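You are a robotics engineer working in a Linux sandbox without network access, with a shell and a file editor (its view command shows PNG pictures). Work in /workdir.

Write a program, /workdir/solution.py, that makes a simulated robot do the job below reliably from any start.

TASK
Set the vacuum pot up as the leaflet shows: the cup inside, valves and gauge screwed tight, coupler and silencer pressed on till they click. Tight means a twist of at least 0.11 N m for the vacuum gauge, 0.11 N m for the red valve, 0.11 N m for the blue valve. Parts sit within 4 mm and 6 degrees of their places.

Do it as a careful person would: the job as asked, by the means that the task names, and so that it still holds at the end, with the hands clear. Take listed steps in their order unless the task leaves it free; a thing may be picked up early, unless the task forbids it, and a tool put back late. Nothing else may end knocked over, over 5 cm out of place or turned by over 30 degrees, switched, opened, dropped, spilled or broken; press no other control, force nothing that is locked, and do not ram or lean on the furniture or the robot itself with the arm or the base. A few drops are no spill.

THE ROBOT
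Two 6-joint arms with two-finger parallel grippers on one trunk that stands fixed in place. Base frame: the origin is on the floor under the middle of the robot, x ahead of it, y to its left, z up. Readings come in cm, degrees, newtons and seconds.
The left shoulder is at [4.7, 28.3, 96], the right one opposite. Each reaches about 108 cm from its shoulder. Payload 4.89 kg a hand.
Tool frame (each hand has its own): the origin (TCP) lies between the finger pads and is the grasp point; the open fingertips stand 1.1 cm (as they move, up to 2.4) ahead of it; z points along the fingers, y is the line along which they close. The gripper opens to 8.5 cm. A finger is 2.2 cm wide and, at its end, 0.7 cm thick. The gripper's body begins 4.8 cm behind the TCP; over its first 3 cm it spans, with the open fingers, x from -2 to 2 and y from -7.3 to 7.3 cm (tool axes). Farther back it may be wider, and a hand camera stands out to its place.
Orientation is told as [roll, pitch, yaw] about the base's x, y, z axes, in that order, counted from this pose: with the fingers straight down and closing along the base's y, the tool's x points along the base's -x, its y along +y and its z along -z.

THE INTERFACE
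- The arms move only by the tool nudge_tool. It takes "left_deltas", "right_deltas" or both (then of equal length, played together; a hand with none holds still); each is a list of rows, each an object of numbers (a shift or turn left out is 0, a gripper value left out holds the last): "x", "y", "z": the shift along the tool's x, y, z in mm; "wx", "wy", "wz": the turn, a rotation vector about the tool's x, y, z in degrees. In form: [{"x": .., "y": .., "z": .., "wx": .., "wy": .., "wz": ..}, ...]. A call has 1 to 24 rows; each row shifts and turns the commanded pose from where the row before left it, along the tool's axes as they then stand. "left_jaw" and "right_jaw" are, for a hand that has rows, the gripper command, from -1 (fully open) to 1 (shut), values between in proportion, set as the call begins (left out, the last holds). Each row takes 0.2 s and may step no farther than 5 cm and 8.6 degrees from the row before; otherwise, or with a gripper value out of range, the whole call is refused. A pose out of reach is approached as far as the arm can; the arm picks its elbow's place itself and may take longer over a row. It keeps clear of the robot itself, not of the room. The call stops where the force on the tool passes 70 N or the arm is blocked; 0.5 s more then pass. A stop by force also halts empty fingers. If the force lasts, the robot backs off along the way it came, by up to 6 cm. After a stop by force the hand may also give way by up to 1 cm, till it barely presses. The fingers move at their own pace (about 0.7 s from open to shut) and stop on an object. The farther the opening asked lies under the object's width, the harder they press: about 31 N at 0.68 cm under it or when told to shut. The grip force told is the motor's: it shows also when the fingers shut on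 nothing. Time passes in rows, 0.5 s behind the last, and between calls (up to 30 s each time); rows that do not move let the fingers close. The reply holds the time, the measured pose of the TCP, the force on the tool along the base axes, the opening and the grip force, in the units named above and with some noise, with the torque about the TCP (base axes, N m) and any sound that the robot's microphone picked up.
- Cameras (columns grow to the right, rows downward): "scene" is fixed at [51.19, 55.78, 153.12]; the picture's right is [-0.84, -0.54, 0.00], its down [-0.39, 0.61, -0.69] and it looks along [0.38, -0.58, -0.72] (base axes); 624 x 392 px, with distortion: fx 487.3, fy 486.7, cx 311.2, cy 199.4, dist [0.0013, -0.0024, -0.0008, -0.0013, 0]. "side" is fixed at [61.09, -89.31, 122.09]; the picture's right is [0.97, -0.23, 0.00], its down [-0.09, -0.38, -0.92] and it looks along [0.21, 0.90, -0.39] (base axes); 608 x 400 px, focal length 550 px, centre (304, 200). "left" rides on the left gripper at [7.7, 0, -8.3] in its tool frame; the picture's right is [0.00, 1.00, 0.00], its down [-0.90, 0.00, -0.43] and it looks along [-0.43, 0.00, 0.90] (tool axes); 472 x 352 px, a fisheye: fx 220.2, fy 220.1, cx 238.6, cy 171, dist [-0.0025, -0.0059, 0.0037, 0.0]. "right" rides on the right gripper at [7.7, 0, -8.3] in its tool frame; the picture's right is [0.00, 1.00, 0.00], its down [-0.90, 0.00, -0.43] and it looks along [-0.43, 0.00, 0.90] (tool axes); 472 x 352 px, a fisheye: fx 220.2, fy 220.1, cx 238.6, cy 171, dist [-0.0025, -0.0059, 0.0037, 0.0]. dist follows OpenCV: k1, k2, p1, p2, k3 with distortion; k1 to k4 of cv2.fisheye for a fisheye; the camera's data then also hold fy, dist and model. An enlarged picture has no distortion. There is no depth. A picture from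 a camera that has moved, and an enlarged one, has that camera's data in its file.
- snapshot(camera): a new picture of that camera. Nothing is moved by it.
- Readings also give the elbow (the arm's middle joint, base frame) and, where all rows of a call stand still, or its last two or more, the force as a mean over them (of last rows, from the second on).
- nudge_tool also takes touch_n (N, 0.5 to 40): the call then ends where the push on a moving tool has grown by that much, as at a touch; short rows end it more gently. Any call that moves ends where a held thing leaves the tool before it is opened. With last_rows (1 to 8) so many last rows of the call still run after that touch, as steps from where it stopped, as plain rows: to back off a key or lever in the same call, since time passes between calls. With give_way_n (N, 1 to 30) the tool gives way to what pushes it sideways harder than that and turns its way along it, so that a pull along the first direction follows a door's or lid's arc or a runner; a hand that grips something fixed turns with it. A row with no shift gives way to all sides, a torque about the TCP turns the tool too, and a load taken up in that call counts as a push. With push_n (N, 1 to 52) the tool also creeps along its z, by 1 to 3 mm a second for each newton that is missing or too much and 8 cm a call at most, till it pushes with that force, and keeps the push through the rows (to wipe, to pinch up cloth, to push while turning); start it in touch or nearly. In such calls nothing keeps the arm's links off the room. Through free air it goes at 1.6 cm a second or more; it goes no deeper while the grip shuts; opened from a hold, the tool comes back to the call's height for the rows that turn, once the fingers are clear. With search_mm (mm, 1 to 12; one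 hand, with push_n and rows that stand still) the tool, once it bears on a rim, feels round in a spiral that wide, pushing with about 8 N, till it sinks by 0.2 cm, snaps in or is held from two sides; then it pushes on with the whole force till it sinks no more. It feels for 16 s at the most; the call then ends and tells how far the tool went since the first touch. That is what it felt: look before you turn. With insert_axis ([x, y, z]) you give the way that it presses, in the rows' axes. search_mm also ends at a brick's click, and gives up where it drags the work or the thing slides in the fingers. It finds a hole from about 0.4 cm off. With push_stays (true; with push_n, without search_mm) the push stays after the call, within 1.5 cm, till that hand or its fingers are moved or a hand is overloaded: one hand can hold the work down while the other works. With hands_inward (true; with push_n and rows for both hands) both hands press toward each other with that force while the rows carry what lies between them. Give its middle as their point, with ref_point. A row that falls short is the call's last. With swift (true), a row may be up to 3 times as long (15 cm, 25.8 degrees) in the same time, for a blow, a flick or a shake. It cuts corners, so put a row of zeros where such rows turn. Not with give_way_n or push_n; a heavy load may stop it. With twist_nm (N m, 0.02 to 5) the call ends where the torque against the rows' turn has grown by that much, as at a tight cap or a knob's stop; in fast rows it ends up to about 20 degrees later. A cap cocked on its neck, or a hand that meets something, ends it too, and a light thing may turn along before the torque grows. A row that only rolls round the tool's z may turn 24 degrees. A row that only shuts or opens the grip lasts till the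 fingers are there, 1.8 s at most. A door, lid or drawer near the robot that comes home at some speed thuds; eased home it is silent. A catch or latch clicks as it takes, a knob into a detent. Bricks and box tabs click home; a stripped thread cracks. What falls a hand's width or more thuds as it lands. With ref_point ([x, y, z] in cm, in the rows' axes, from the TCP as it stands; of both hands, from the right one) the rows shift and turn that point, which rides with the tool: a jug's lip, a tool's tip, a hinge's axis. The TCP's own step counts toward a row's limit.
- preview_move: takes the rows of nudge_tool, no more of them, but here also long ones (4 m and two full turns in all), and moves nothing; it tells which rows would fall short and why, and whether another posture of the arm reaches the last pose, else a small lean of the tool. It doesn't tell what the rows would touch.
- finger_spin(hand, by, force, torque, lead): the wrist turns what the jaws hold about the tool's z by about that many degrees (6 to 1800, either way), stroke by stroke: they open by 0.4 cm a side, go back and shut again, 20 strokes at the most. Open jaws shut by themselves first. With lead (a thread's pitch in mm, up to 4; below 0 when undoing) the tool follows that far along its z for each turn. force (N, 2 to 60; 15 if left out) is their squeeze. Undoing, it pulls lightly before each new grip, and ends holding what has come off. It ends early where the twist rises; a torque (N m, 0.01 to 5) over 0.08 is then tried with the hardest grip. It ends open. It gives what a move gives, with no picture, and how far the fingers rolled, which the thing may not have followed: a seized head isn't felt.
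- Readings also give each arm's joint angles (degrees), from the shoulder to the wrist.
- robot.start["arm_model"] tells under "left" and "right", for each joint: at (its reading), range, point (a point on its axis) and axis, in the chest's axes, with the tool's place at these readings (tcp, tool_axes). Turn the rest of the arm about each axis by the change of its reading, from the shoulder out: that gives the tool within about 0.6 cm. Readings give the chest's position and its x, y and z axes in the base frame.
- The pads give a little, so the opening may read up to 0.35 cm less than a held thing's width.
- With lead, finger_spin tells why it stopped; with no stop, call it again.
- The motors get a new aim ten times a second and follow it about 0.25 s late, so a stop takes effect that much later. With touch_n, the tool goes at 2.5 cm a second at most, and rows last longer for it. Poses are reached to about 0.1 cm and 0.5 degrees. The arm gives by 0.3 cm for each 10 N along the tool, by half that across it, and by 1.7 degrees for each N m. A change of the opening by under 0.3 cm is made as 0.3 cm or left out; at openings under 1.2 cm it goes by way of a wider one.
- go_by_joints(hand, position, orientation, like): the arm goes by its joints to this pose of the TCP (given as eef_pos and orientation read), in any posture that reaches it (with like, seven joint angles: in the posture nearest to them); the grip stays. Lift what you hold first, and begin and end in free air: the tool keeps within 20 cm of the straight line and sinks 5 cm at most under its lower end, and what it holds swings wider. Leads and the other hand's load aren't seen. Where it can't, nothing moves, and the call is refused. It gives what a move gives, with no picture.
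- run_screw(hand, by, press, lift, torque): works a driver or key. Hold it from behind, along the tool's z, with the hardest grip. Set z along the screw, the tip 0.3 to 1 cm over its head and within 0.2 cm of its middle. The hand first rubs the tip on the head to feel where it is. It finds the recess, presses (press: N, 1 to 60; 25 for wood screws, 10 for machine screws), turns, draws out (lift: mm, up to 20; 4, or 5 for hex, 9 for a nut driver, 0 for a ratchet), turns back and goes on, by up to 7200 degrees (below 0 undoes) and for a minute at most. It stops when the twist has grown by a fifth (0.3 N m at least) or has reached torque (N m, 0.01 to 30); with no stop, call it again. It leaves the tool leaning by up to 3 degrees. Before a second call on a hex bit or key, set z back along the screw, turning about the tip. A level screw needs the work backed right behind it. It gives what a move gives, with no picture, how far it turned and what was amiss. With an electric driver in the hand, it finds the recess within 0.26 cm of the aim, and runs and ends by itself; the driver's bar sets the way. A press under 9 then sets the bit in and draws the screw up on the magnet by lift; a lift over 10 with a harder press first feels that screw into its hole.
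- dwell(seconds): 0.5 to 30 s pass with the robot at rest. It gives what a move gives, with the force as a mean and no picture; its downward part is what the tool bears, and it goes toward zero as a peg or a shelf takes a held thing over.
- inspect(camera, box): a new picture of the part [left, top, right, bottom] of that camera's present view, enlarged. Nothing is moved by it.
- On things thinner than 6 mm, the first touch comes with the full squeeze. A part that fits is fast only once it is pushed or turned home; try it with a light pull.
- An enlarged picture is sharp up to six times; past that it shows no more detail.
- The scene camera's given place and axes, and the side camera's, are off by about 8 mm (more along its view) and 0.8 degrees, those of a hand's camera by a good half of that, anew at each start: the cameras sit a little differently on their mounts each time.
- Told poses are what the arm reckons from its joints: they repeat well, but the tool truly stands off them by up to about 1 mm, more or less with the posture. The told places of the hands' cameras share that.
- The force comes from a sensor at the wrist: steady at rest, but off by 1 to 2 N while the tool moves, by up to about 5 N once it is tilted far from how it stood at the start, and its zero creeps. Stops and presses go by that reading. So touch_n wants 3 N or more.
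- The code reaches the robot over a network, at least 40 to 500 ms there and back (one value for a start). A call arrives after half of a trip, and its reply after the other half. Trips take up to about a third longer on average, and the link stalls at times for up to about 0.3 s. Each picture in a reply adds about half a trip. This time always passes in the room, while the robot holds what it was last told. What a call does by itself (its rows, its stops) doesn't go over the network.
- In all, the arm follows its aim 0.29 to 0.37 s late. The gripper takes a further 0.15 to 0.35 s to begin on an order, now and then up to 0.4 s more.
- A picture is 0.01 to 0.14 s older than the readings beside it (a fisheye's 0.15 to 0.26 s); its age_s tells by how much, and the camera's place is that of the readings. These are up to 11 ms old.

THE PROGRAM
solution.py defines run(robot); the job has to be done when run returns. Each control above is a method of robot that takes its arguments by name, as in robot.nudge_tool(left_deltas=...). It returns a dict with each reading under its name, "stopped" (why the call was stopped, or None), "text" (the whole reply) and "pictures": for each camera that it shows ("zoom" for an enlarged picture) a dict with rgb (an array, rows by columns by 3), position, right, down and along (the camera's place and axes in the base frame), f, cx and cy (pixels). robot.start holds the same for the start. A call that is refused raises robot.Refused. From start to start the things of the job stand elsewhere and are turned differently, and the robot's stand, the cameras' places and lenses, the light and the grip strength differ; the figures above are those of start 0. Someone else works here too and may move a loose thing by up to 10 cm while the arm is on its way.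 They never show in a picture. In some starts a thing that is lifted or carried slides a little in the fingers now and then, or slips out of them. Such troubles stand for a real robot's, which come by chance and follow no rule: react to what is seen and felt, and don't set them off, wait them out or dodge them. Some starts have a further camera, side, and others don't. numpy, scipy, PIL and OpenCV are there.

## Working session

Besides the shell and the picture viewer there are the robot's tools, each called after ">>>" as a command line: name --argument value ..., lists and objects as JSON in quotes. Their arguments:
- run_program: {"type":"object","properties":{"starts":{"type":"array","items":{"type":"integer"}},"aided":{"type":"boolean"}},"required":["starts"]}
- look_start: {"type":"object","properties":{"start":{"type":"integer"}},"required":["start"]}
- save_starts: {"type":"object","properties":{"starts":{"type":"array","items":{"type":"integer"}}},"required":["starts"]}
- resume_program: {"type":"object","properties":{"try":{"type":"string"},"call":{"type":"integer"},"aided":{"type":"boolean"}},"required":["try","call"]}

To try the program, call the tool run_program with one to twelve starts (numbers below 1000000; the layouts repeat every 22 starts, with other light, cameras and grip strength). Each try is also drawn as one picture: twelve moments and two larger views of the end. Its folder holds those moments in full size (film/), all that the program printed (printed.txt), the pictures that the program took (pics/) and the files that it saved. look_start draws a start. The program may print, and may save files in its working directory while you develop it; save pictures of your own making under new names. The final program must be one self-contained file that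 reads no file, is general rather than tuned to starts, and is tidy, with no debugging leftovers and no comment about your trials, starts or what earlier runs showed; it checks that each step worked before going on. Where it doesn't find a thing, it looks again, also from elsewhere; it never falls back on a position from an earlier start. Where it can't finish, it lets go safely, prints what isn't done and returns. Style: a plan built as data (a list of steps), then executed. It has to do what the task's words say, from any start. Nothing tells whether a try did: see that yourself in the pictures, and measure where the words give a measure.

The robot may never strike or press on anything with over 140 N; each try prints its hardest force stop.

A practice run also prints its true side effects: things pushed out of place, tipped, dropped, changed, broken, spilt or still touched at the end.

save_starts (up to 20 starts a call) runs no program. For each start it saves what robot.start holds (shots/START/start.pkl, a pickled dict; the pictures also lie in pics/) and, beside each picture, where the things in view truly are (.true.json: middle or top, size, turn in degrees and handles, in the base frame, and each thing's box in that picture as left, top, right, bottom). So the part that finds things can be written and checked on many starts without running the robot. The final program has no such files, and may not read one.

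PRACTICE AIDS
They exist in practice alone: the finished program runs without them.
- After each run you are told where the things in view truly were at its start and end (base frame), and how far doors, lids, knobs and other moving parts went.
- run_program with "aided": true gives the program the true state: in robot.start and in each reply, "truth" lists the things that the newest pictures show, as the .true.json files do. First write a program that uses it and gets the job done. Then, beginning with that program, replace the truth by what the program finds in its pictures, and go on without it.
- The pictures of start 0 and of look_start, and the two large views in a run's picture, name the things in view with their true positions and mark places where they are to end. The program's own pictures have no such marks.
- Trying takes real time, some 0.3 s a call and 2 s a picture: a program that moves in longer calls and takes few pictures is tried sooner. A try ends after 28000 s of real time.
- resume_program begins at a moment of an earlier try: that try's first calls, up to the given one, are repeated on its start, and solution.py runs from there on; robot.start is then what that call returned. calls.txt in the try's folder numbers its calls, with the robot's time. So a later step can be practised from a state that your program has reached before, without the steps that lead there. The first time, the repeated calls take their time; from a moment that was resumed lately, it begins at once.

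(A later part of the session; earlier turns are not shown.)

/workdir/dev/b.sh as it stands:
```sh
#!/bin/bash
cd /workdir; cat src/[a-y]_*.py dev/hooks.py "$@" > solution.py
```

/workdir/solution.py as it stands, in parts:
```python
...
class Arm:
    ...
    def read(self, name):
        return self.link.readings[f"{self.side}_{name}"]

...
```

```bash
cd /workdir; cat src/i_steps.py dev/hooks.py
```

```text
# ---------------------------------------------------------------- the steps of the job

TIGHT_NM = 0.17
PITCH = 0.1
TURNING_GRIPS = {"gauge": (5.0, 1.9), "red valve": (2.2, 1.55), "blue valve": (2.2, 1.55)}  # width, depth under the top
PRESS_FORCES = (16, 26, 34, 44)


def look_round(worker, _):
    """Sets up the cameras, feels the table's height and finds the things."""
    for arm in worker.arms:
        worker.get_ready(arm)
    views = worker.overview()
    worker.scene.table.height = worker.touch_table(views)
    worker.scene.update(views)


def check_seated(worker, arm, name):
    """Looks whether a part sits on its seat, and books it as mounted or loose."""
    scene, base = worker.scene, SEATS[name].on
    if name not in scene.mounted:
        scene.mounted.append(name)
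    for _ in range(2):
        pose = worker.examine(arm, name, *([] if base == "pot" else [base]))
        if pose and scene.seated(name, pose):
            scene.poses[name] = pose.at_height(scene.level(name))
            return True
    scene.mounted.remove(name)
    scene.home.discard(name)
    scene.poses[name] = pose or scene.poses[name]
    return False


def prepare(worker, name):
    """Plans how to take a part to its seat, from close looks at both; makes room where that is needed."""
    def plan(arms):
        return plan_transfer(worker.scene, arms, name, lambda arm: list(seat_targets(worker.scene, arm, name)))

    for _ in range(4):
        transfer = plan(worker.arms)
        if transfer:
            worker.locate(transfer.arm, SEATS[name].on)
            worker.locate(transfer.arm, name)
            transfer = plan([transfer.arm])
        if transfer:
            return transfer
        worker.make_room(name)
    raise Trouble(f"no hold was found for the {name}")


def seat(worker, name):
    """Takes a part to its seat."""
    scene = worker.scene
    if name in scene.mounted:
        return
    worker.find(name, SEATS[name].on, "board")
    nearest = min(worker.arms, key=lambda arm: span(arm.base, scene.seat(name)))
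    if span(scene.poses[name].p, scene.seat(name)) < 0.8 and check_seated(worker, nearest, name):
        return
    transfer = prepare(worker, name)
    worker.pick(transfer)
    worker.link.take_click()
    if not any(worker.insert(transfer.arm, transfer.target) for _ in range(3)):
        raise Trouble(f"the {name} does not go onto its seat")
    worker.release(transfer.arm)
    if not check_seated(worker, transfer.arm, name):
        raise Trouble(f"the {name} does not sit right")


def draw_near(worker, _):
    """Slides the closed pot by its knob to where an arm can work straight down on the studs."""
    scene = worker.scene
    if max(stud_slack(scene, arm) for arm in worker.arms) > STUD_SLACK:
        return
    slide = plan_slide(scene, worker.arms)
    for name in slide.blocked:
        worker.set_aside(name, np.vstack([point + 8 * circle(12) for point in slide.track]))
    worker.locate(slide.arm, "lid")
    slide = plan_slide(scene, [slide.arm])
    if slide.blocked:
        raise Trouble("the pot's way is not clear")
    arm, tool = slide.arm, scene.poses["lid"] @ slide.hold.tool
    worker.travel(arm, tool.shifted(-BACK_OFF * tool.axis), slide.hold.opening)
    worker.confirm(arm, "lid")
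    if worker.feel(arm, tool, 5, pace=0.35) or abs(arm.grip(0) - slide.hold.width) > 0.4:
        arm.grip(slide.hold.opening)
        raise Trouble("the fingers did not get hold of the lid's knob")
    stuck = worker.feel(arm, tool.shifted(slide.shift + 0.2 * unit(slide.shift)), 20, pace=0.5)
    slack = max(0.2, 2.2 * (arm.pose.p[2] - tool.p[2])) if stuck else 0.2
    arm.go(arm.aim.shifted(-slack * unit(slide.shift)).at_height(tool.p[2]), step=0.3, rest=2)
    scene.put("lid", scene.poses["lid"].shifted(flat(arm.pose.p - tool.p)))
    arm.grip(slide.hold.opening)
    worker.back_off(arm)
    worker.locate(arm, "lid")
    if not scene.seated("lid", scene.poses["lid"]) and not check_seated(worker, arm, "lid"):
        raise Trouble("the lid has left its seat")
    if stud_slack(scene, arm) < STUD_SLACK:
        raise Trouble("the pot did not come near enough")


def touch_top(worker, name):
    """Brings the shut fingers of an arm straight down on a mounted part, and gives that arm."""
    scene = worker.scene
    point = scene.poses[name].p + UP * (SHAPES[name].height + tip_depth(0))
    options = [(strain(arm, tool, 1.0) + tilt + 2 * max(0, 1 - room(scene, arm, tool, 0, [name])), arm, tool)
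               for arm, tilt, spin in product(worker.arms, (0, 2, 4), range(-90, 91, 15))
               for tool in [arm.leaning(point, tilt) @ Pose(np.zeros(3), turn(UP * spin))]]
    cost, arm, tool = min(options, key=lambda option: option[0])
    if cost == math.inf:
        raise Trouble(f"the {name} is out of reach")
    worker.travel(arm, within_reach(arm, tool.shifted(2 * UP)), 0.0)
    worker.move(arm, tool.shifted(0.8 * UP))
    if not worker.feel(arm, tool.shifted(-0.9 * UP), 3, pace=0.1):
        raise Trouble(f"the {name} was not felt under the fingers")
    return arm


def tighten(worker, name):
    """Screws a fitting down on its stud until the twist is there."""
    scene = worker.scene
    if name in scene.home:
        return
    width, depth = TURNING_GRIPS[name]
    arm = touch_top(worker, name)
    level = arm.pose.p[2] - tip_depth(0) - depth + tip_depth(width)
    worker.move(arm, arm.aim.shifted(0.6 * UP))
    arm.grip(width + 1.2)
    if worker.feel(arm, arm.aim.at_height(level), 5, pace=0.35):
        raise Trouble(f"the fingers met something on their way round the {name}")
    turned = stops = 0
    for _ in range(9):
        worker.move(arm, arm.aim.at_height(level - min(PITCH * turned / 360, SEATS[name].sink)))
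        reply = worker.link.call("finger_spin", hand=arm.side, by=400, force=15, torque=TIGHT_NM, lead=10 * PITCH)
        arm.aim, rolled = arm.pose, float(re.search(r"rolled: (-?[\d.]+)", reply["text"]).group(1))
        gripped = arm.opening > width + 0.3
        turned += rolled
        stops = stops + 1 if gripped and "twist" in (reply["stopped"] or "") and (not stops or rolled < 30) else 0
        if stops == 2 or not gripped:
            break
    worker.move(arm, within_reach(arm, arm.aim.shifted(3.2 * UP)), step=1.5)
    if stops == 2:
        scene.home.add(name)
    if not check_seated(worker, arm, name) or stops < 2:
        raise Trouble(f"the {name} did not get tight")


def press(worker, name):
    """Presses a part down on its nipple with the shut fingers until it clicks."""
    scene = worker.scene
    if name in scene.home:
        return
    arm = touch_top(worker, name)
    for force in PRESS_FORCES:
        arm.play([arm.aim] * 3, push_n=force)
        if worker.link.take_click():
            scene.home.add(name)
            break
    worker.move(arm, within_reach(arm, arm.aim.shifted(2.5 * UP)), step=1.0)
    if not check_seated(worker, arm, name) or name not in scene.home:
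        raise Trouble(f"the {name} did not click on")


@dataclass(frozen=True)
class Step:
    """Steps of the same panel of the leaflet may be taken in any order."""
    panel: float
    part: str
    actions: tuple
    goal: str


PLAN = [
    Step(1, "pot", (look_round,), "the table looked over"),
    Step(2, "cup", (seat,), "the cup in the pot"),
    Step(3, "gasket", (seat,), "the gasket on the rim"),
    Step(4, "lid", (seat,), "the lid in the gasket"),
    Step(4.5, "pot", (draw_near,), "the pot within reach"),
    Step(5, "blue valve", (seat, tighten), "the blue valve tight on the blue stud"),
    Step(5, "red valve", (seat, tighten), "the red valve tight on the red stud"),
    Step(5, "gauge", (seat, tighten), "the gauge tight on the black stud"),
    Step(6, "silencer", (seat, press), "the silencer clicked onto the blue valve"),
    Step(6, "coupler", (seat, press), "the coupler clicked onto the red valve"),
]
ATTEMPTS = 6


def open_steps(worker, finished):
    return [step for step in PLAN if step not in finished or step.part not in worker.scene.mounted]


def next_step(worker, steps, failures):
    """Of the first open panel: the step that failed least, and of those the one with the farthest seat."""
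    def rank(step):
        away = min(span(arm.base, worker.scene.seat(step.part)) for arm in worker.arms)
        return failures[step], step.part == "gauge", -away

    panel = [step for step in steps if step.panel == steps[0].panel]
    return min(panel, key=rank) if len(panel) > 1 else panel[0]


def run(robot):
    worker, finished, failures = Worker(robot), set(), Counter()
    troubled = False
    while (steps := open_steps(worker, finished)) and max(failures.values(), default=0) < ATTEMPTS:
        step = next_step(worker, steps, failures)
        finished.discard(step)
        try:
            if troubled:
                worker.recover()
            for action in step.actions:
                action(worker, step.part)
            finished.add(step)
            troubled = False
            print(f"Done: {step.goal}.")
        except (Trouble, robot.Refused) as trouble:
            failures[step] += 1
            troubled = True
            print(f"Trouble with {step.goal}: {trouble}.")
    try:
        worker.let_go()
        worker.park()
    except (Trouble, robot.Refused) as trouble:
        print(f"The arms could not be parked: {trouble}.")
    for step in open_steps(worker, finished):
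        print(f"NOT DONE: {step.goal}.")


# ---- development hooks
import pickle, time, traceback
np.set_printoptions(suppress=True, linewidth=200, precision=2)
TRUTH = {}
NAMES = {'pot': 'vacuum pot', 'gasket': 'gasket', 'lid': 'pot lid', 'cup': 'silicone cup', 'gauge': 'vacuum gauge', 'red valve': 'red valve', 'blue valve': 'blue valve', 'silencer': 'silencer', 'coupler': 'hose coupler', 'board': 'fittings board'}
_LOG = open('log.txt', 'w')
_T0 = time.process_time()
_N = [0]
LIMIT = [2100]
def log(*a): print(*a, file=_LOG, flush=True)
_call = Link.call
def _logged(self, control, **kw):
    try:
        rep = _call(self, control, **kw)
    except Exception as e:
        log('  REFUSED', control, repr(e)[:300]); raise
    _N[0] += 1
    if self.readings['clock'] > LIMIT[0]: log('TIME LIMIT'); raise SystemExit('time limit')
    for th in rep.get('truth') or []: TRUTH[th['name']] = dict(th, n=_N[0])
    if control != 'inspect':
        h = kw.get('hand') or ('left' if 'left_deltas' in kw else 'right')
        l = self.readings
        extra = ' / '.join(x for x in rep['text'].split('\n') if not x.startswith(('left_', 'right_', 'chest', 'clock', 'left joints', 'right joints', 'stops so far')))
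        opt = {k: (len(v) if 'deltas' in k else (round(v, 2) if isinstance(v, float) else v)) for k, v in kw.items() if k not in ('hand', 'insert_axis')}
        log(f'  [{_N[0]}] {l["clock"]} {h[0].upper()} {control[:6]}', ' '.join(f'{k.replace("_deltas","").replace("left_","").replace("right_","")}={v}' for k, v in opt.items()), l[h + '_eef_pos'], l[h + '_orientation'], 'F', l[h + '_wrist_force'], 'M', l[h + '_moment'], 'w', l[h + '_width'], l[h + '_gripper_force'], '|', extra[:500])
    return rep
Link.call = _logged
_enlarge = enlarge
def enlarge(arm, point, radius):
    v = _enlarge(arm, point, radius)
    v.name = f'v{_N[0]:03d}'
    ok, jpg = cv2.imencode('.png', v.rgb.astype(np.uint8))
    pic = dict(png=jpg, position=v.told.p, along=v.told.axis, right=v.told.R[:, 0], f=v.f, cx=v.centre[0], cy=v.centre[1])
    pickle.dump(dict(pic=pic, tool=(v.tool.p, v.tool.R), opening=v.opening, mount=arm.mount, cast=arm.cast, side=arm.side, truth=dict(TRUTH), point=np.array(point), radius=radius), open(v.name + '.pkl', 'wb'))
    return v
def boxmid(name, pose):
    h = SHAPES[name].hull; return pose((h.min(0) + h.max(0)) / 2)
def told(name, pose):
    if pose is None: return f'{name} NONE'
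    s = f'{name} {boxmid(name, pose)} t{between(pose.axis, UP):.0f}'
    t = TRUTH.get(NAMES[name])
    if t: s += f' ERR {boxmid(name, pose) - np.array(t["centre"])} dt{between(pose.axis, UP) - t["tilt"]:.0f}' + (' (old)' if t['n'] < _N[0] - 3 else '')
    return s
def _wrap(owner, name, after):
    f = getattr(owner, name) if not isinstance(owner, dict) else owner[name]
    def g(*a, **k):
        t = time.process_time(); r = f(*a, **k); after(r, time.process_time() - t, *a, **k); return r
    if isinstance(owner, dict): owner[name] = g
    else: setattr(owner, name, g)
def _dump(scene, tag, **more):
    pickle.dump(dict(poses={k: (p.p, p.R) for k, p in scene.poses.items()}, mounted=list(scene.mounted), home=set(scene.home), table=dict(vars(scene.table)) if tag == 'update' else None, truth=dict(TRUTH), **more), open(f's{_N[0]:03d}_{tag}.pkl', 'wb'))
_IN = [0]
def _examined(self, name, pose, r, views):
    log(f'EXAMINE {told(name, r.pose)} {r.colour:.2f}+{r.outline:.2f} moved {np.linalg.norm(boxmid(name, r.pose) - boxmid(name, pose)) if r.pose else 0:.2f}', *[v.name for v in views])
    _dump(self, 'examine' + name[:3], name=name, guess=(pose.p, pose.R), found=((r.pose or pose).p, (r.pose or pose).R), views=[v.name for v in views])
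_search = Scene.search
def _search2(self, name, views, **k):
    t = time.process_time(); _IN[0] = 1
    try: r = _search(self, name, views, **k)
    finally: _IN[0] = 0
    if k: _examined(self, name, self.poses[name], r, views)
    else: log(f'SEARCH {told(name, r.pose)} {r.colour:.2f}+{r.outline:.2f} {time.process_time() - t:.0f}s')
    return r
Scene.search = _search2
_wrap(Scene, 'update', lambda r, t, s, views: _dump(s, 'update', views=[v.name for v in views]))
_wrap(Worker, 'all_agree', lambda r, t, w, name, seen, views: r or log('DISAGREE', name))
_refit = Scene.refit
def _refit2(self, name, pose, views, **k):
    r = _refit(self, name, pose, views, **k)
    if not _IN[0]: _examined(self, name, pose, r, views)
    return r
Scene.refit = _refit2
_wrap(Worker, 'confirm', lambda r, t, w, arm, name: log('CONFIRM', told(name, w.scene.poses[name]), f'v{_N[0]:03d}'))
_in_hand = Worker.look_in_hand
def _in_hand2(w, arm):
    h = w.load(arm); before = arm.pose @ h.tool.inverse(); _dump(w.scene, 'inhand', name=h.name, guess=(before.p, before.R), views=[f'v{_N[0] + 1:03d}']); r = _in_hand(w, arm); after = arm.pose @ h.tool.inverse()
    log(f'INHAND {r} before', told(h.name, before), '| after', told(h.name, after), f'v{_N[0]:03d}')
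    return r
Worker.look_in_hand = _in_hand2
def _planned(T, t, scene, arms, name, *a, **k):
    _dump(scene, 'plan', name=name)
    if not T: return log('PLAN', name, 'NONE', f'{t:.0f}s')
    a = scene.poses[name] @ T.hold.tool; b = T.target @ T.hold.tool
    log('PLAN', name, T.arm.side, 'cost %.2f chord %.1f w %.1f open %.1f tilt %d/%d roll %d/%d slack %.1f/%.1f room %.2f/%.2f' % (T.cost, T.hold.chord, T.hold.width, T.hold.opening, between(a.axis, -UP), between(b.axis, -UP), T.arm.roll(a), T.arm.roll(b), T.arm.slack(a), T.arm.slack(b), approach_room(scene, T.arm, a, T.hold.opening), approach_room(scene, T.arm, b, T.hold.opening, [name])), T.hold.tool.p, 'to', T.target.p, f'{t:.0f}s')
_wrap(globals(), 'plan_transfer', _planned)
_wrap(globals(), 'plan_slide', lambda r, t, *a: log('SLIDE', r.arm.side, r.track[0], r.shift, r.blocked, f'cost {r.cost:.1f} chord {r.hold.chord:.1f} {t:.0f}s'))
_wrap(globals(), 'calibrate', lambda r, t, arm: log('CALIB', arm.side, f'{r:.2f}', arm.mount, arm.cast, f'{t:.0f}s'))
_wrap(Worker, 'touch_table', lambda r, t, *a: log(f'TABLE {r:.2f}'))
def _trouble(self, *a):
    Exception.__init__(self, *a); log('TROUBLE', *a, '@', '<'.join(f.name for f in traceback.extract_stack()[-2:-8:-1] if f.name != 'g'))
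Trouble.__init__ = _trouble
_print = print
def print(*a, **k):
    if 'file' not in k:
        log('PRINT', *a, f'(call {_N[0]}, cpu {time.process_time() - _T0:.0f})')
        if str(a[0]).startswith('Done'): return
        a = (f'[{_N[0]}]', *a)
    _print(*a, **k)
_run = run
def run(robot):
    try: _run(robot)
    except SystemExit: print('TIME LIMIT')
    except Exception:
        log(traceback.format_exc()); raise
    print('END', f'cpu {time.process_time() - _T0:.0f}')
```

```bash
cd /workdir; dev/b.sh; python -c "import ast;ast.parse(open('solution.py').read())"; nproc; free -g | head -2; df -h /workdir | tail -1
```

```text
2
               total        used        free      shared  buff/cache   available
Mem:               3           0           3           0           0           3
/dev/vda        252G  2.8G   79G   4% /
```

>>> run_program --starts '[1,2,3,4,5,6,7,8]' --aided true

```text
start 1: the program ran to its end; ended at 2101 s after 790 calls; force stops 0; side effects: none; picture: runs/021_start1/film.png
truly, at the start (base frame, cm): vacuum pot middle [90.0, -0.4, 78.2], turned -97.0 degrees; silicone cup middle [75.6, 16.8, 77.0], turned -89.0 degrees; gasket middle [93.9, 24.2, 74.9], turned -96.0 degrees; pot lid middle [90.3, -21.7, 75.8], turned -84.0 degrees; red valve middle [74.9, 22.1, 75.0], turned -19.0 degrees; blue valve middle [76.4, -12.5, 75.9], turned 83.0 degrees; vacuum gauge middle [70.9, 10.6, 75.9], turned 174.0 degrees; hose coupler middle [70.7, -27.5, 75.0], turned 137.0 degrees; silencer middle [69.4, -10.8, 74.8], turned 135.0 degrees; fittings board middle [75.3, -7.0, 74.9], turned -90.0 degrees
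truly, at the end (base frame, cm): vacuum pot middle [86.1, -26.4, 78.2], turned -98.0 degrees; silicone cup middle [86.1, -26.3, 77.9], turned -89.0 degrees; gasket middle [86.2, -26.6, 82.7], turned -98.0 degrees; pot lid middle [84.6, -27.4, 85.2], turned -164.0 degrees; red valve middle [80.4, -26.0, 88.3], turned -135.0 degrees; blue valve middle [88.3, -23.9, 87.2], turned 118.0 degrees; vacuum gauge middle [71.0, 10.0, 75.9], turned 175.0 degrees; hose coupler middle [70.7, -27.5, 75.0], turned 137.0 degrees; silencer middle [69.4, -10.8, 74.8], turned 135.0 degrees; fittings board middle [75.3, -7.0, 74.9], turned -90.0 degrees
[268] Trouble with the red valve tight on the red stud: the red valve did not get tight.
[329] Trouble with the gauge tight on the black stud: the gauge does not go onto its seat.
[412] Trouble with the red valve tight on the red stud: the red valve is not to be seen.
[450] Trouble with the gauge tight on the black stud: the lid has moved.
[533] Trouble with the red valve tight on the red stud: the red valve is not to be seen.
[592] Trouble with the gauge tight on the black stud: the gauge does not go onto its seat.
[676] Trouble with the red valve tight on the red stud: the red valve is not to be seen.
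[734] Trouble with the gauge tight on the black stud: the gauge does not go onto its seat.
[790] TIME LIMIT
[790] END cpu 898

start 2: the program ran to its end; ended at 1349 s after 442 calls; force stops 0; side effects: none; picture: runs/021_start2/film.png
truly, at the start (base frame, cm): vacuum pot middle [86.3, -14.7, 78.2], turned -90.0 degrees; silicone cup middle [78.6, 0.6, 77.0], turned -48.0 degrees; gasket middle [86.4, 18.9, 74.9], turned -104.0 degrees; pot lid middle [89.1, -33.3, 75.8], turned -86.0 degrees; red valve middle [68.7, 15.7, 75.0], turned -179.0 degrees; blue valve middle [89.7, 4.8, 75.0], turned 84.0 degrees; vacuum gauge middle [74.3, -36.4, 76.7], turned -13.0 degrees; hose coupler middle [74.4, -17.5, 75.2], turned 18.0 degrees; silencer middle [66.0, 2.0, 74.8], turned 55.0 degrees; thumb nut middle [82.5, 52.0, 85.3], turned -90.0 degrees; clogged roller middle [82.5, 52.0, 80.7], turned -90.0 degrees; fittings board middle [70.3, -17.0, 74.9], turned -90.0 degrees
truly, at the end (base frame, cm): vacuum pot middle [85.0, -14.0, 78.2], turned -96.0 degrees; silicone cup middle [85.0, -14.1, 77.9], turned -54.0 degrees; gasket middle [84.9, -14.1, 82.7], turned -118.0 degrees; pot lid middle [84.9, -14.1, 84.7], turned -143.0 degrees; red valve middle [80.6, -14.5, 87.3], turned 132.0 degrees; blue valve middle [86.8, -9.7, 87.3], turned 140.0 degrees; vacuum gauge middle [87.6, -17.7, 87.3], turned -7.0 degrees; hose coupler middle [80.4, -14.7, 91.1], turned -118.0 degrees; silencer middle [86.6, -9.9, 90.6], turned 43.0 degrees; thumb nut middle [82.5, 52.0, 85.3], turned -90.0 degrees; scrap tray middle [75.0, 64.0, 75.6], turned -90.0 degrees; clogged roller middle [82.5, 52.0, 80.7], turned -90.0 degrees
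[321] Trouble with the silencer clicked onto the blue valve: the silencer can't be taken where it lies.
[442] END cpu 274

start 3: the program ran to its end; ended at 1643 s after 623 calls; force stops 0; side effects: none; picture: runs/021_start3/film.png
truly, at the start (base frame, cm): vacuum pot middle [84.4, -3.7, 78.2], turned -87.0 degrees; silicone cup middle [66.8, 6.7, 77.0], turned -137.0 degrees; gasket middle [83.4, 26.4, 74.9], turned -5.0 degrees; pot lid middle [86.3, -29.2, 75.8], turned 75.0 degrees; red valve middle [69.9, -22.9, 76.0], turned 128.0 degrees; blue valve middle [66.0, -33.4, 75.0], turned 98.0 degrees; vacuum gauge middle [66.1, 24.9, 76.7], turned 26.0 degrees; hose coupler middle [64.5, -24.6, 75.2], turned -159.0 degrees; silencer middle [71.2, -17.7, 75.3], turned 97.0 degrees; fittings board middle [67.1, -13.7, 74.9], turned -82.0 degrees
truly, at the end (base frame, cm): vacuum pot middle [78.5, -2.1, 78.2], turned -92.0 degrees; silicone cup middle [78.6, -2.2, 77.9], turned -143.0 degrees; gasket middle [78.5, -2.2, 82.7], turned -63.0 degrees; pot lid middle [78.6, -2.2, 84.7], turned 96.0 degrees; red valve middle [80.4, 2.2, 87.3], turned -178.0 degrees; blue valve middle [81.1, -5.6, 87.3], turned -139.0 degrees; vacuum gauge middle [74.1, -2.7, 87.3], turned 21.0 degrees; hose coupler middle [80.4, 1.9, 91.1], turned 137.0 degrees; silencer middle [81.3, -5.8, 90.6], turned 137.0 degrees; thumb nut middle [77.5, 57.0, 85.3], turned -90.0 degrees; clogged roller middle [77.5, 57.0, 80.7], turned -90.0 degrees; scrap tray middle [70.0, 69.0, 75.6], turned -90.0 degrees
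[89] Trouble with the gasket on the rim: the gasket slipped out of the fingers.
[419] Trouble with the silencer clicked onto the blue valve: there is no clear way for the arm.
[462] Trouble with the silencer clicked onto the blue valve: there is no clear way for the arm.
[505] Trouble with the silencer clicked onto the blue valve: there is no clear way for the arm.
[548] Trouble with the silencer clicked onto the blue valve: there is no clear way for the arm.
[623] END cpu 344

start 4: the program ran to its end; ended at 2103 s after 833 calls; force stops 0; side effects: none; picture: runs/021_start4/film.png
truly, at the start (base frame, cm): vacuum pot middle [88.6, -4.8, 78.2], turned -87.0 degrees; silicone cup middle [71.7, 18.2, 77.0], turned -57.0 degrees; gasket middle [89.1, 17.3, 74.9], turned 5.0 degrees; pot lid middle [86.2, -33.5, 75.8], turned 87.0 degrees; red valve middle [67.5, -33.6, 75.0], turned -49.0 degrees; blue valve middle [69.8, -4.6, 75.9], turned 72.0 degrees; vacuum gauge middle [74.3, 3.9, 76.7], turned 35.0 degrees; hose coupler middle [79.7, -20.6, 75.0], turned 57.0 degrees; silencer middle [85.3, -19.4, 74.8], turned 54.0 degrees; fittings board middle [68.6, -10.5, 74.9], turned -84.0 degrees
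truly, at the end (base frame, cm): vacuum pot middle [85.3, 21.6, 78.2], turned -88.0 degrees; silicone cup middle [85.4, 21.5, 77.9], turned -58.0 degrees; gasket middle [85.5, 21.4, 82.7], turned 2.0 degrees; pot lid middle [82.1, -9.1, 77.7], turned 155.0 degrees; red valve middle [77.3, -10.8, 76.6], turned -165.0 degrees; blue valve middle [84.0, -13.6, 76.4], turned 61.0 degrees; vacuum gauge middle [74.0, 3.9, 76.7], turned 33.0 degrees; hose coupler middle [79.7, -20.6, 75.0], turned 57.0 degrees; silencer middle [85.3, -19.4, 74.8], turned 54.0 degrees; vacuum pot leaflet middle [112.2, -1.2, 87.3], turned -90.0 degrees; roller leaflet middle [112.9, 54.0, 87.3], turned -90.0 degrees; thumb nut middle [82.5, 57.0, 85.3], turned -90.0 degrees; clogged roller middle [82.5, 57.0, 80.7], turned -90.0 degrees
[86] Trouble with the gasket on the rim: the gasket has moved.
[247] Trouble with the blue valve tight on the blue stud: the blue valve did not get tight.
[345] Trouble with the red valve tight on the red stud: the red valve does not go onto its seat.
[401] Trouble with the gauge tight on the black stud: the lid has moved.
[455] Trouble with the red valve tight on the red stud: the lid has moved.
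[514] Trouble with the blue valve tight on the blue stud: the lid has moved.
[516] While letting go: the blue valve does not sit in the fingers as it should.
[578] Trouble with the gauge tight on the black stud: the gauge does not go onto its seat.
[632] Trouble with the red valve tight on the red stud: the lid has moved.
[636] While letting go: the left arm fell short: stopped in row 5 (left hand): the arm was blocked; the commanded pose is now the measured one.
[689] Trouble with the blue valve tight on the blue stud: the fingers did not get hold of the blue valve.
[749] Trouble with the gauge tight on the black stud: the gauge does not go onto its seat.
[803] Trouble with the red valve tight on the red stud: the lid has moved.
[807] While letting go: the red valve does not sit in the fingers as it should.
[833] TIME LIMIT
[833] END cpu 747

start 5: the program ran to its end; ended at 1664 s after 765 calls; force stops 0; side effects: vp silencer on the floor; picture: runs/021_start5/film.png
truly, at the start (base frame, cm): vacuum pot middle [97.0, 3.5, 78.2], turned -83.0 degrees; silicone cup middle [72.3, 25.3, 77.0], turned -134.0 degrees; gasket middle [95.1, 31.0, 74.9], turned -85.0 degrees; pot lid middle [93.6, -18.7, 75.8], turned 44.0 degrees; red valve middle [71.8, 3.2, 75.6], turned 180.0 degrees; blue valve middle [84.1, 13.9, 75.0], turned 19.0 degrees; vacuum gauge middle [73.2, 11.0, 77.6], turned -128.0 degrees; hose coupler middle [79.6, -9.8, 75.0], turned 26.0 degrees; silencer middle [75.6, -22.6, 74.8], turned -96.0 degrees; fittings board middle [75.3, -2.0, 74.9], turned -90.0 degrees
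truly, at the end (base frame, cm): vacuum pot middle [88.1, 39.0, 78.2], turned -86.0 degrees; silicone cup middle [88.2, 38.9, 77.9], turned -136.0 degrees; gasket middle [88.0, 39.0, 82.7], turned -73.0 degrees; pot lid middle [87.8, 39.0, 84.7], turned -21.0 degrees; red valve middle [90.9, 35.7, 87.3], turned 129.0 degrees; blue valve middle [83.5, 38.5, 87.3], turned 169.0 degrees; vacuum gauge middle [89.4, 43.2, 87.3], turned -130.0 degrees; hose coupler middle [90.7, 35.5, 91.1], turned -85.0 degrees; silencer middle [45.4, -20.1, 0.8], turned -26.0 degrees
[381] Trouble with the silencer clicked onto the blue valve: the silencer slipped out of the fingers.
[458] Trouble with the silencer clicked onto the blue valve: the silencer is not to be seen.
[535] Trouble with the silencer clicked onto the blue valve: the silencer is not to be seen.
[611] Trouble with the silencer clicked onto the blue valve: the silencer is not to be seen.
[687] Trouble with the silencer clicked onto the blue valve: the silencer is not to be seen.
[763] Trouble with the silencer clicked onto the blue valve: the silencer is not to be seen.
[765] NOT DONE: the silencer clicked onto the blue valve.
[765] END cpu 334

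start 6: the program ran to its end; ended at 1315 s after 438 calls; force stops 0; side effects: none; picture: runs/021_start6/film.png
truly, at the start (base frame, cm): vacuum pot middle [83.4, -7.4, 78.2], turned -87.0 degrees; silicone cup middle [64.7, 5.3, 77.0], turned -175.0 degrees; gasket middle [82.8, 13.1, 74.9], turned 92.0 degrees; pot lid middle [83.0, -29.7, 75.8], turned -173.0 degrees; red valve middle [64.2, 12.3, 75.0], turned -96.0 degrees; blue valve middle [67.9, 19.5, 75.0], turned 75.0 degrees; vacuum gauge middle [67.8, -10.2, 77.6], turned 81.0 degrees; hose coupler middle [59.2, -8.0, 75.0], turned 148.0 degrees; silencer middle [59.8, -2.1, 74.8], turned 146.0 degrees; fittings board middle [66.4, -14.9, 74.9], turned -92.0 degrees
truly, at the end (base frame, cm): vacuum pot middle [83.6, -7.6, 78.2], turned -93.0 degrees; silicone cup middle [83.6, -7.6, 77.9], turned 180.0 degrees; gasket middle [83.7, -7.5, 82.7], turned 78.0 degrees; pot lid middle [83.6, -7.5, 84.7], turned -147.0 degrees; red valve middle [78.8, -7.7, 87.3], turned -104.0 degrees; blue valve middle [85.9, -3.3, 87.3], turned 120.0 degrees; vacuum gauge middle [86.1, -11.2, 87.3], turned 70.0 degrees; hose coupler middle [79.1, -7.7, 91.1], turned -134.0 degrees; silencer middle [85.6, -3.5, 90.6], turned 59.0 degrees; thumb nut middle [77.5, 57.0, 85.3], turned -90.0 degrees; clogged roller middle [77.5, 57.0, 80.7], turned -90.0 degrees; scrap tray middle [70.0, 69.0, 75.6], turned -90.0 degrees
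[153] Trouble with the blue valve tight on the blue stud: the blue valve slipped out of the fingers.
[438] END cpu 286

start 7: the program ran to its end; ended at 2100 s after 709 calls; force stops 0; side effects: none; picture: runs/021_start7/film.png
truly, at the start (base frame, cm): vacuum pot middle [91.7, -1.3, 78.2], turned -86.0 degrees; silicone cup middle [72.5, 21.0, 77.0], turned 28.0 degrees; gasket middle [90.6, 22.7, 74.9], turned 96.0 degrees; pot lid middle [90.2, -22.3, 75.8], turned 176.0 degrees; red valve middle [68.6, -10.6, 75.0], turned 19.0 degrees; blue valve middle [78.9, 9.6, 75.0], turned 90.0 degrees; vacuum gauge middle [71.6, 4.5, 76.7], turned 176.0 degrees; hose coupler middle [70.0, -20.2, 75.0], turned 63.0 degrees; silencer middle [80.7, -22.0, 74.8], turned 174.0 degrees; fittings board middle [75.3, -7.0, 74.9], turned -90.0 degrees
truly, at the end (base frame, cm): vacuum pot middle [85.6, 31.5, 78.2], turned -101.0 degrees; silicone cup middle [85.6, 31.4, 77.9], turned 11.0 degrees; gasket middle [85.7, 31.6, 82.7], turned 75.0 degrees; pot lid middle [85.9, 31.7, 84.7], turned -157.0 degrees; red valve middle [81.6, 32.4, 87.3], turned 137.0 degrees; blue valve middle [88.8, 35.1, 87.3], turned 56.0 degrees; vacuum gauge middle [87.6, 27.5, 87.3], turned 154.0 degrees; hose coupler middle [81.4, 32.2, 91.1], turned 176.0 degrees; silencer middle [85.0, -28.0, 74.8], turned 122.0 degrees; fittings board middle [75.3, -7.0, 74.9], turned -90.0 degrees; vacuum pot leaflet middle [115.5, -9.4, 87.3], turned -91.0 degrees
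[166] Trouble with the blue valve tight on the blue stud: there is no clear way for the arm.
[464] Trouble with the silencer clicked onto the blue valve: no hold was found for the silencer.
[608] Trouble with the silencer clicked onto the blue valve: no hold was found for the silencer.
[704] Trouble with the silencer clicked onto the blue valve: no hold was found for the silencer.
[709] TIME LIMIT
[709] END cpu 436

start 8: the program ran to its end; ended at 2101 s after 822 calls; force stops 0; side effects: none; picture: runs/021_start8/film.png
truly, at the start (base frame, cm): vacuum pot middle [94.2, 3.6, 78.2], turned -6.0 degrees; silicone cup middle [76.6, 27.1, 77.0], turned 159.0 degrees; gasket middle [94.0, 33.7, 74.9], turned 91.0 degrees; pot lid middle [92.8, -19.7, 75.8], turned 114.0 degrees; red valve middle [76.5, 17.4, 75.0], turned -45.0 degrees; blue valve middle [74.7, -3.2, 75.9], turned -79.0 degrees; vacuum gauge middle [72.2, -23.2, 76.7], turned 128.0 degrees; hose coupler middle [81.3, 10.6, 75.0], turned -98.0 degrees; silencer middle [79.2, -20.7, 74.8], turned 159.0 degrees; fittings board middle [75.3, -2.0, 74.9], turned -90.0 degrees
truly, at the end (base frame, cm): vacuum pot middle [87.5, 37.2, 78.2], turned -6.0 degrees; silicone cup middle [87.5, 37.1, 77.9], turned 159.0 degrees; gasket middle [87.7, 37.2, 82.7], turned 84.0 degrees; pot lid middle [87.7, 37.3, 84.7], turned 97.0 degrees; red valve middle [89.6, 41.7, 87.3], turned 154.0 degrees; blue valve middle [90.2, 33.9, 87.3], turned -127.0 degrees; vacuum gauge middle [83.2, 36.8, 87.3], turned 117.0 degrees; hose coupler middle [89.5, 41.5, 91.1], turned 131.0 degrees; silencer middle [83.1, -25.5, 74.8], turned -108.0 degrees; fittings board middle [75.3, -2.0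, 74.9], turned -90.0 degrees; vacuum pot leaflet middle [116.7, 2.5, 87.3], turned -89.0 degrees
[172] Trouble with the blue valve tight on the blue stud: the blue valve slipped out of the fingers.
[398] Trouble with the silencer clicked onto the blue valve: the silencer slipped out of the fingers.
[550] Trouble with the silencer clicked onto the blue valve: no hold was found for the silencer.
[646] Trouble with the silencer clicked onto the blue valve: no hold was found for the silencer.
[742] Trouble with the silencer clicked onto the blue valve: no hold was found for the silencer.
[795] Trouble with the silencer clicked onto the blue valve: the silencer slipped out of the fingers.
[822] TIME LIMIT
[822] END cpu 554
```

```bash
cd /workdir; cat dev/lg.sh; grep -v '^  \[' runs/021_start1/log.txt | sed -n 1,95p | cut -c1-210
```

```text
#!/bin/bash
# lg.sh run from to
awk -v a=$2 -v b=$3 '/^  \[/{n=substr($1,2,length($1)-2)+0} n>=a && n<=b' /workdir/runs/$1*/log.txt | sed 's/nudge_ deltas=//; s/\.0\b//g' | cut -c1-${4:-250}
CALIB left 0.93 [ 0.17 -0.17 -0.14 -0.5   0.67  0.02] [0.   0.06 0.23] 1s
CALIB right 0.86 [ 0.52 -0.17 -0.89  0.06 -0.15 -0.14] [0.01 0.01 0.32] 1s
TABLE 73.96
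SEARCH pot [90.07 -0.4  78.19] t0 ERR [ 0.07 -0.   -0.01] dt0 0.93+0.66 7s
SEARCH gasket [93.84 24.16 74.87] t0 ERR [-0.06 -0.04 -0.03] dt0 0.70+0.90 2s
SEARCH lid [ 90.55 -21.75  75.81] t0 ERR [ 0.25 -0.05  0.01] dt0 0.63+0.88 3s
SEARCH board [75.54 -7.04 74.91] t0 ERR [ 0.24 -0.04  0.01] dt0 (old) 0.83+0.86 3s
SEARCH cup [75.64 16.8  77.04] t0 ERR [ 0.04 -0.    0.04] dt0 0.97+0.87 2s
SEARCH gauge [70.93 10.68 75.93] t68 ERR [0.03 0.08 0.03] dt0 0.56+0.75 11s
SEARCH red valve [74.82 22.09 74.99] t90 ERR [-0.08 -0.01 -0.01] dt0 0.64+0.87 5s
SEARCH blue valve [ 76.56 -12.51  75.91] t90 ERR [ 0.16 -0.01  0.01] dt0 0.61+0.77 5s
SEARCH silencer [ 69.65 -10.74  74.73] t98 ERR [ 0.25  0.06 -0.07] dt-0 0.73+0.86 1s
SEARCH coupler [ 70.91 -27.52  74.97] t90 ERR [ 0.21 -0.02 -0.03] dt-0 0.79+0.74 5s
PRINT Done: the table looked over. (call 42, cpu 47)
PLAN cup right cost 1.57 chord 1.9 w 5.7 open 6.9 tilt 10/10 roll 1/-12 slack 5.7/2.9 room 0.59/0.16 [-0.25 -0.15  5.95] to [90.07 -0.39 74.86] 5s
EXAMINE pot [90.07 -0.4  78.37] t1 ERR [ 0.07 -0.    0.17] dt1 0.95+0.87 moved 0.14 v045 v047
EXAMINE red valve [74.93 22.07 75.2 ] t91 ERR [ 0.03 -0.03  0.2 ] dt1 0.57+0.78 moved 0.24 v049 v052
EXAMINE cup [75.68 16.77 77.19] t0 ERR [ 0.08 -0.03  0.19] dt0 0.85+0.85 moved 0.23 v050 v053
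PLAN cup right cost 0.86 chord 1.2 w 5.7 open 6.9 tilt 10/10 roll 17/3 slack 5.2/2.7 room 0.60/0.70 [-0.28 -0.08  6.55] to [90.11 -0.4  74.86] 2s
CONFIRM cup [75.67 16.77 76.97] t0 ERR [ 0.07 -0.03 -0.03] dt0 v056
CONFIRM pot [90.07 -0.41 78.26] t0 ERR [ 0.07 -0.01  0.06] dt0 v063
INHAND False before cup [90.26 -0.24 86.78] t0 ERR [ 0.06 -0.04 -0.02] dt-1 | after cup [90.26 -0.24 86.78] t0 ERR [ 0.06 -0.04 -0.02] dt-1 v064
EXAMINE cup [90.1  -0.39 78.08] t0 ERR [0.1  0.01 0.18] dt0 0.76+0.81 moved 0.19 v071 v073
PRINT Done: the cup in the pot. (call 73, cpu 64)
PLAN gasket left cost 1.56 chord 1.5 w 1.7 open 2.9 tilt 0/0 roll -44/-61 slack 9.6/4.9 room 0.53/0.72 [-5.54  5.54  2.64] to [90.1  -0.42 81.76] 3s
EXAMINE pot [90.05 -0.38 78.18] t0 ERR [ 0.05  0.02 -0.02] dt0 0.90+0.92 moved 0.10 v077 v079
EXAMINE gasket [93.85 24.19 74.88] t0 ERR [-0.05 -0.01 -0.02] dt0 0.64+0.82 moved 0.05 v081 v083
PLAN gasket left cost 1.60 chord 1.5 w 1.7 open 2.9 tilt 0/0 roll -44/-61 slack 9.6/5.0 room 0.52/0.70 [-5.54  5.54  2.64] to [90.07 -0.38 81.76] 3s
CONFIRM gasket [93.84 24.18 74.95] t1 ERR [-0.06 -0.02  0.05] dt1 v086
CONFIRM pot [90.05 -0.38 78.23] t0 ERR [0.05 0.02 0.03] dt0 v093
INHAND False before gasket [90.08 -0.46 85.09] t0 ERR [-0.02 -0.06 -0.01] dt-1 | after gasket [90.08 -0.46 85.09] t0 ERR [-0.02 -0.06 -0.01] dt-1 v094
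EXAMINE gasket [90.07 -0.3  82.69] t0 ERR [-0.03  0.   -0.01] dt0 0.68+0.80 moved 0.09 v101 v103
PRINT Done: the gasket on the rim. (call 103, cpu 80)
PLAN lid right cost 1.11 chord 1.4 w 2.4 open 3.6 tilt 12/12 roll -26/18 slack 10.9/2.5 room 0.57/2.50 [ 0.18 -0.4   4.27] to [90.07 -0.3  82.86] 2s
EXAMINE gasket [90.16 -0.37 82.82] t1 ERR [ 0.06 -0.07  0.12] dt1 0.69+0.76 moved 0.20 v106 v108
EXAMINE lid [ 90.42 -21.7   75.9 ] t0 ERR [ 0.12 -0.    0.1 ] dt0 0.62+0.83 moved 0.17 v110 v112
PLAN lid right cost 1.12 chord 1.4 w 2.4 open 3.6 tilt 12/12 roll -26/18 slack 11.0/2.4 room 0.57/2.50 [ 0.18 -0.4   4.27] to [90.17 -0.37 82.86] 2s
CONFIRM lid [ 90.4  -21.69  75.8 ] t0 ERR [ 0.1   0.01 -0.  ] dt0 v115
CONFIRM gasket [90.11 -0.39 82.77] t1 ERR [ 0.01 -0.09  0.07] dt1 v122
INHAND False before lid [90.16 -0.34 87.17] t0 ERR [ 0.06 -0.04 -0.03] dt0 | after lid [90.16 -0.34 87.17] t0 ERR [ 0.06 -0.04 -0.03] dt0 v123
EXAMINE gasket [90.11 -0.39 82.93] t1 ERR [ 0.01 -0.09  0.23] dt1 0.53+0.88 moved 0.17 v130 v133
EXAMINE lid [90.11 -0.41 84.82] t0 ERR [ 0.11 -0.01  0.12] dt0 0.65+0.86 moved 0.12 v131 v134
PRINT Done: the lid in the gasket. (call 134, cpu 95)
SLIDE right [90.11 -0.47 73.98] [ -4. -26.   0.] [] cost 2.6 chord 1.7 9s
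EXAMINE lid [90.11 -0.39 84.81] t0 ERR [0.11 0.01 0.11] dt0 0.66+0.87 moved 0.16 v136 v138
SLIDE right [90.11 -0.44 73.98] [ -4. -26.   0.] [] cost 2.6 chord 1.7 3s
CONFIRM lid [90.09 -0.39 84.73] t1 ERR [0.09 0.01 0.03] dt1 v141
EXAMINE lid [ 86.21 -26.56  84.82] t0 ERR [ 0.01 -0.06  0.12] dt0 0.65+0.86 moved 0.10 v152 v154
PRINT Done: the pot within reach. (call 154, cpu 114)
PLAN blue valve right cost 1.60 chord 1.6 w 2.8 open 4.0 tilt 15/75 roll 17/1 slack 9.7/26.9 room 0.17/0.84 [-0.27  2.02  3.14] to [ 85.76 -22.09  84.86] 2s
EXAMINE lid [ 86.21 -26.57  84.82] t0 ERR [ 0.01 -0.07  0.12] dt0 0.65+0.87 moved 0.13 v156 v158
EXAMINE silencer [ 69.54 -10.76  74.9 ] t98 ERR [0.14 0.04 0.1 ] dt-0 0.81+0.88 moved 0.19 v160 v163
EXAMINE blue valve [ 76.44 -12.48  76.05] t90 ERR [0.04 0.02 0.15] dt0 0.59+0.80 moved 0.19 v161 v164
PLAN blue valve right cost 1.64 chord 1.1 w 2.8 open 4.0 tilt 15/75 roll 17/3 slack 9.6/26.1 room 0.27/1.15 [-0.11  2.18  3.18] to [ 85.75 -22.09  84.86] 2s
CONFIRM blue valve [ 76.42 -12.48  75.93] t90 ERR [0.02 0.02 0.03] dt0 v167
CONFIRM lid [ 86.2  -26.56  84.73] t0 ERR [ 0.   -0.06  0.03] dt0 v174
INHAND False before blue valve [ 85.78 -21.85  89.97] t0 ERR [-0.02 -0.05  0.07] dt0 | after blue valve [ 85.78 -21.85  89.97] t0 ERR [-0.02 -0.05  0.07] dt0 v175
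EXAMINE lid [ 86.22 -26.54  84.78] t0 ERR [ 0.02 -0.04  0.08] dt0 0.61+0.84 moved 0.06 v182 v185
EXAMINE blue valve [ 85.8  -21.83  87.71] t0 ERR [ 0.   -0.03  0.11] dt0 0.52+0.79 moved 0.06 v183 v186
EXAMINE lid [ 86.02 -26.45  84.78] t0 ERR [0.12 0.05 0.08] dt0 0.64+0.87 moved 0.23 v205 v208
EXAMINE blue valve [ 85.93 -21.71  87.41] t0 ERR [ 0.03 -0.01  0.11] dt0 0.49+0.80 moved 0.15 v206 v209
PRINT Done: the blue valve tight on the blue stud. (call 209, cpu 138)
PLAN red valve right cost 0.58 chord 2.1 w 2.8 open 4.0 tilt 15/75 roll -38/25 slack 4.3/5.9 room 0.58/1.23 [-0.05  1.9   3.1 ] to [ 82.21 -28.84  84.86] 4s
EXAMINE lid [ 86.04 -26.47  84.8 ] t0 ERR [0.14 0.03 0.1 ] dt0 0.64+0.89 moved 0.09 v211 v213
EXAMINE red valve [74.93 22.08 75.15] t90 ERR [ 0.03 -0.02  0.15] dt0 0.57+0.81 moved 0.12 v215 v217
PLAN red valve right cost 0.58 chord 2.1 w 2.8 open 4.0 tilt 15/75 roll -38/25 slack 4.2/5.8 room 0.58/1.23 [-0.05  1.9   3.1 ] to [ 82.23 -28.85  84.86] 2s
CONFIRM red valve [74.92 22.09 75.03] t90 ERR [ 0.02 -0.01  0.03] dt0 v220
CONFIRM lid [ 86.03 -26.48  84.69] t0 ERR [ 0.13  0.02 -0.01] dt0 v228
INHAND False before red valve [ 82.13 -28.78  90.07] t0 ERR [ 0.03  0.02 -0.03] dt-1 | after red valve [ 82.13 -28.78  90.07] t0 ERR [ 0.03  0.02 -0.03] dt-1 v229
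EXAMINE lid [ 86.03 -26.51  84.77] t0 ERR [ 0.03 -0.01  0.07] dt0 0.59+0.86 moved 0.09 v236 v239
EXAMINE red valve [ 82.01 -28.91  87.67] t0 ERR [ 0.11 -0.01  0.07] dt0 0.45+0.74 moved 0.06 v237 v240
EXAMINE lid [ 84.63 -26.78  84.84] t7 ERR [ 0.43  0.02 -0.46] dt-2 0.37+0.36 moved 1.44 v258 v261
EXAMINE red valve [ 82.32 -27.19  87.54] t0 ERR [ 2.02 -2.49 -0.86] dt-9 0.11+0.26 moved 1.75 v259 v262
EXAMINE lid [ 85.   -26.53  84.66] t0 ERR [ 0.8   0.27 -0.64] dt-9 0.28+0.28 moved 1.04 v264 v267
EXAMINE red valve [ 82.51 -27.66  87.7 ] t19 ERR [ 2.21 -2.96 -0.7 ] dt10 0.17+0.22 moved 1.36 v265 v268
TROUBLE the red valve did not get tight @ tighten<run<run<<module><_run_code<_run_module_as_main
PRINT Trouble with the red valve tight on the red stud: the red valve did not get tight. (call 268, cpu 169)
SEARCH lid [ 84.29 -26.86  85.23] t8 ERR [ 0.09 -0.06 -0.07] dt-1 0.48+0.76 10s
SEARCH board [75.47 -7.01 74.88] t0 ERR [ 0.17 -0.01 -0.02] dt0 (old) 0.95+0.95 1s
SEARCH gauge [71.   10.7  75.91] t68 ERR [0.1  0.1  0.01] dt0 0.65+0.67 13s
SEARCH red valve NONE 0.00+0.00 12s
SEARCH silencer [ 69.62 -10.79  74.77] t98 ERR [ 0.22  0.01 -0.03] dt-0 0.75+0.86 1s
SEARCH coupler [ 70.91 -27.52  74.96] t90 ERR [ 0.21 -0.02 -0.04] dt0 0.76+0.76 9s
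PLAN gauge right cost 0.38 chord 1.8 w 5.0 open 6.2 tilt 3/64 roll -17/-1 slack 5.7/30.9 room 0.58/1.18 [-1.19 -0.01  5.16] to [ 84.57 -31.39  84.86] 1s
EXAMINE lid [ 84.19 -26.86  85.44] t8 ERR [-0.01 -0.06  0.14] dt-1 0.50+0.74 moved 0.23 v290 v292
EXAMINE gauge [71.02 10.64 76.05] t68 ERR [0.12 0.04 0.15] dt-0 0.58+0.72 moved 0.15 v294 v296
PLAN gauge right cost 0.38 chord 1.8 w 5.0 open 6.2 tilt 2/64 roll -17/-1 slack 5.8/31.1 room 0.58/0.97 [-1.19 -0.02  5.16] to [ 84.44 -31.38  84.86] 2s
CONFIRM gauge [71.01 10.64 75.9 ] t68 ERR [ 0.11  0.04 -0.  ] dt-0 v299
CONFIRM lid [ 84.19 -26.86  85.43] t8 ERR [ 0.09 -0.06  0.13] dt-1 v306
INHAND False before gauge [ 84.49 -31.41  90.  ] t0 ERR [ 0.09 -0.01  0.1 ] dt0 | after gauge [ 84.49 -31.41  90.  ] t0 ERR [ 0.09 -0.01  0.1 ] dt0 v307
CONFIRM lid [ 84.19 -26.86  85.43] t8 ERR [-0.11  0.04  0.23] dt0 v314
INHAND True before gauge [ 84.49 -31.26  90.18] t0 ERR [0.19 0.04 0.08] dt-7 | after gauge [ 84.34 -31.28  90.4 ] t4 ERR [0.04 0.02 0.3 ] dt-3 v315
CONFIRM lid [ 84.19 -26.86  85.44] t8 ERR [-0.01 -0.56  0.24] dt0 v323
INHAND False before gauge [ 84.44 -31.35  90.08] t0 ERR [ 0.14 -0.05  0.28] dt-6 | after gauge [ 84.44 -31.35  90.08] t0 ERR [ 0.14 -0.05  0.28] dt-6 v324
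TROUBLE the gauge does not go onto its seat @ seat<run<run<<module><_run_code<_run_module_as_main
```

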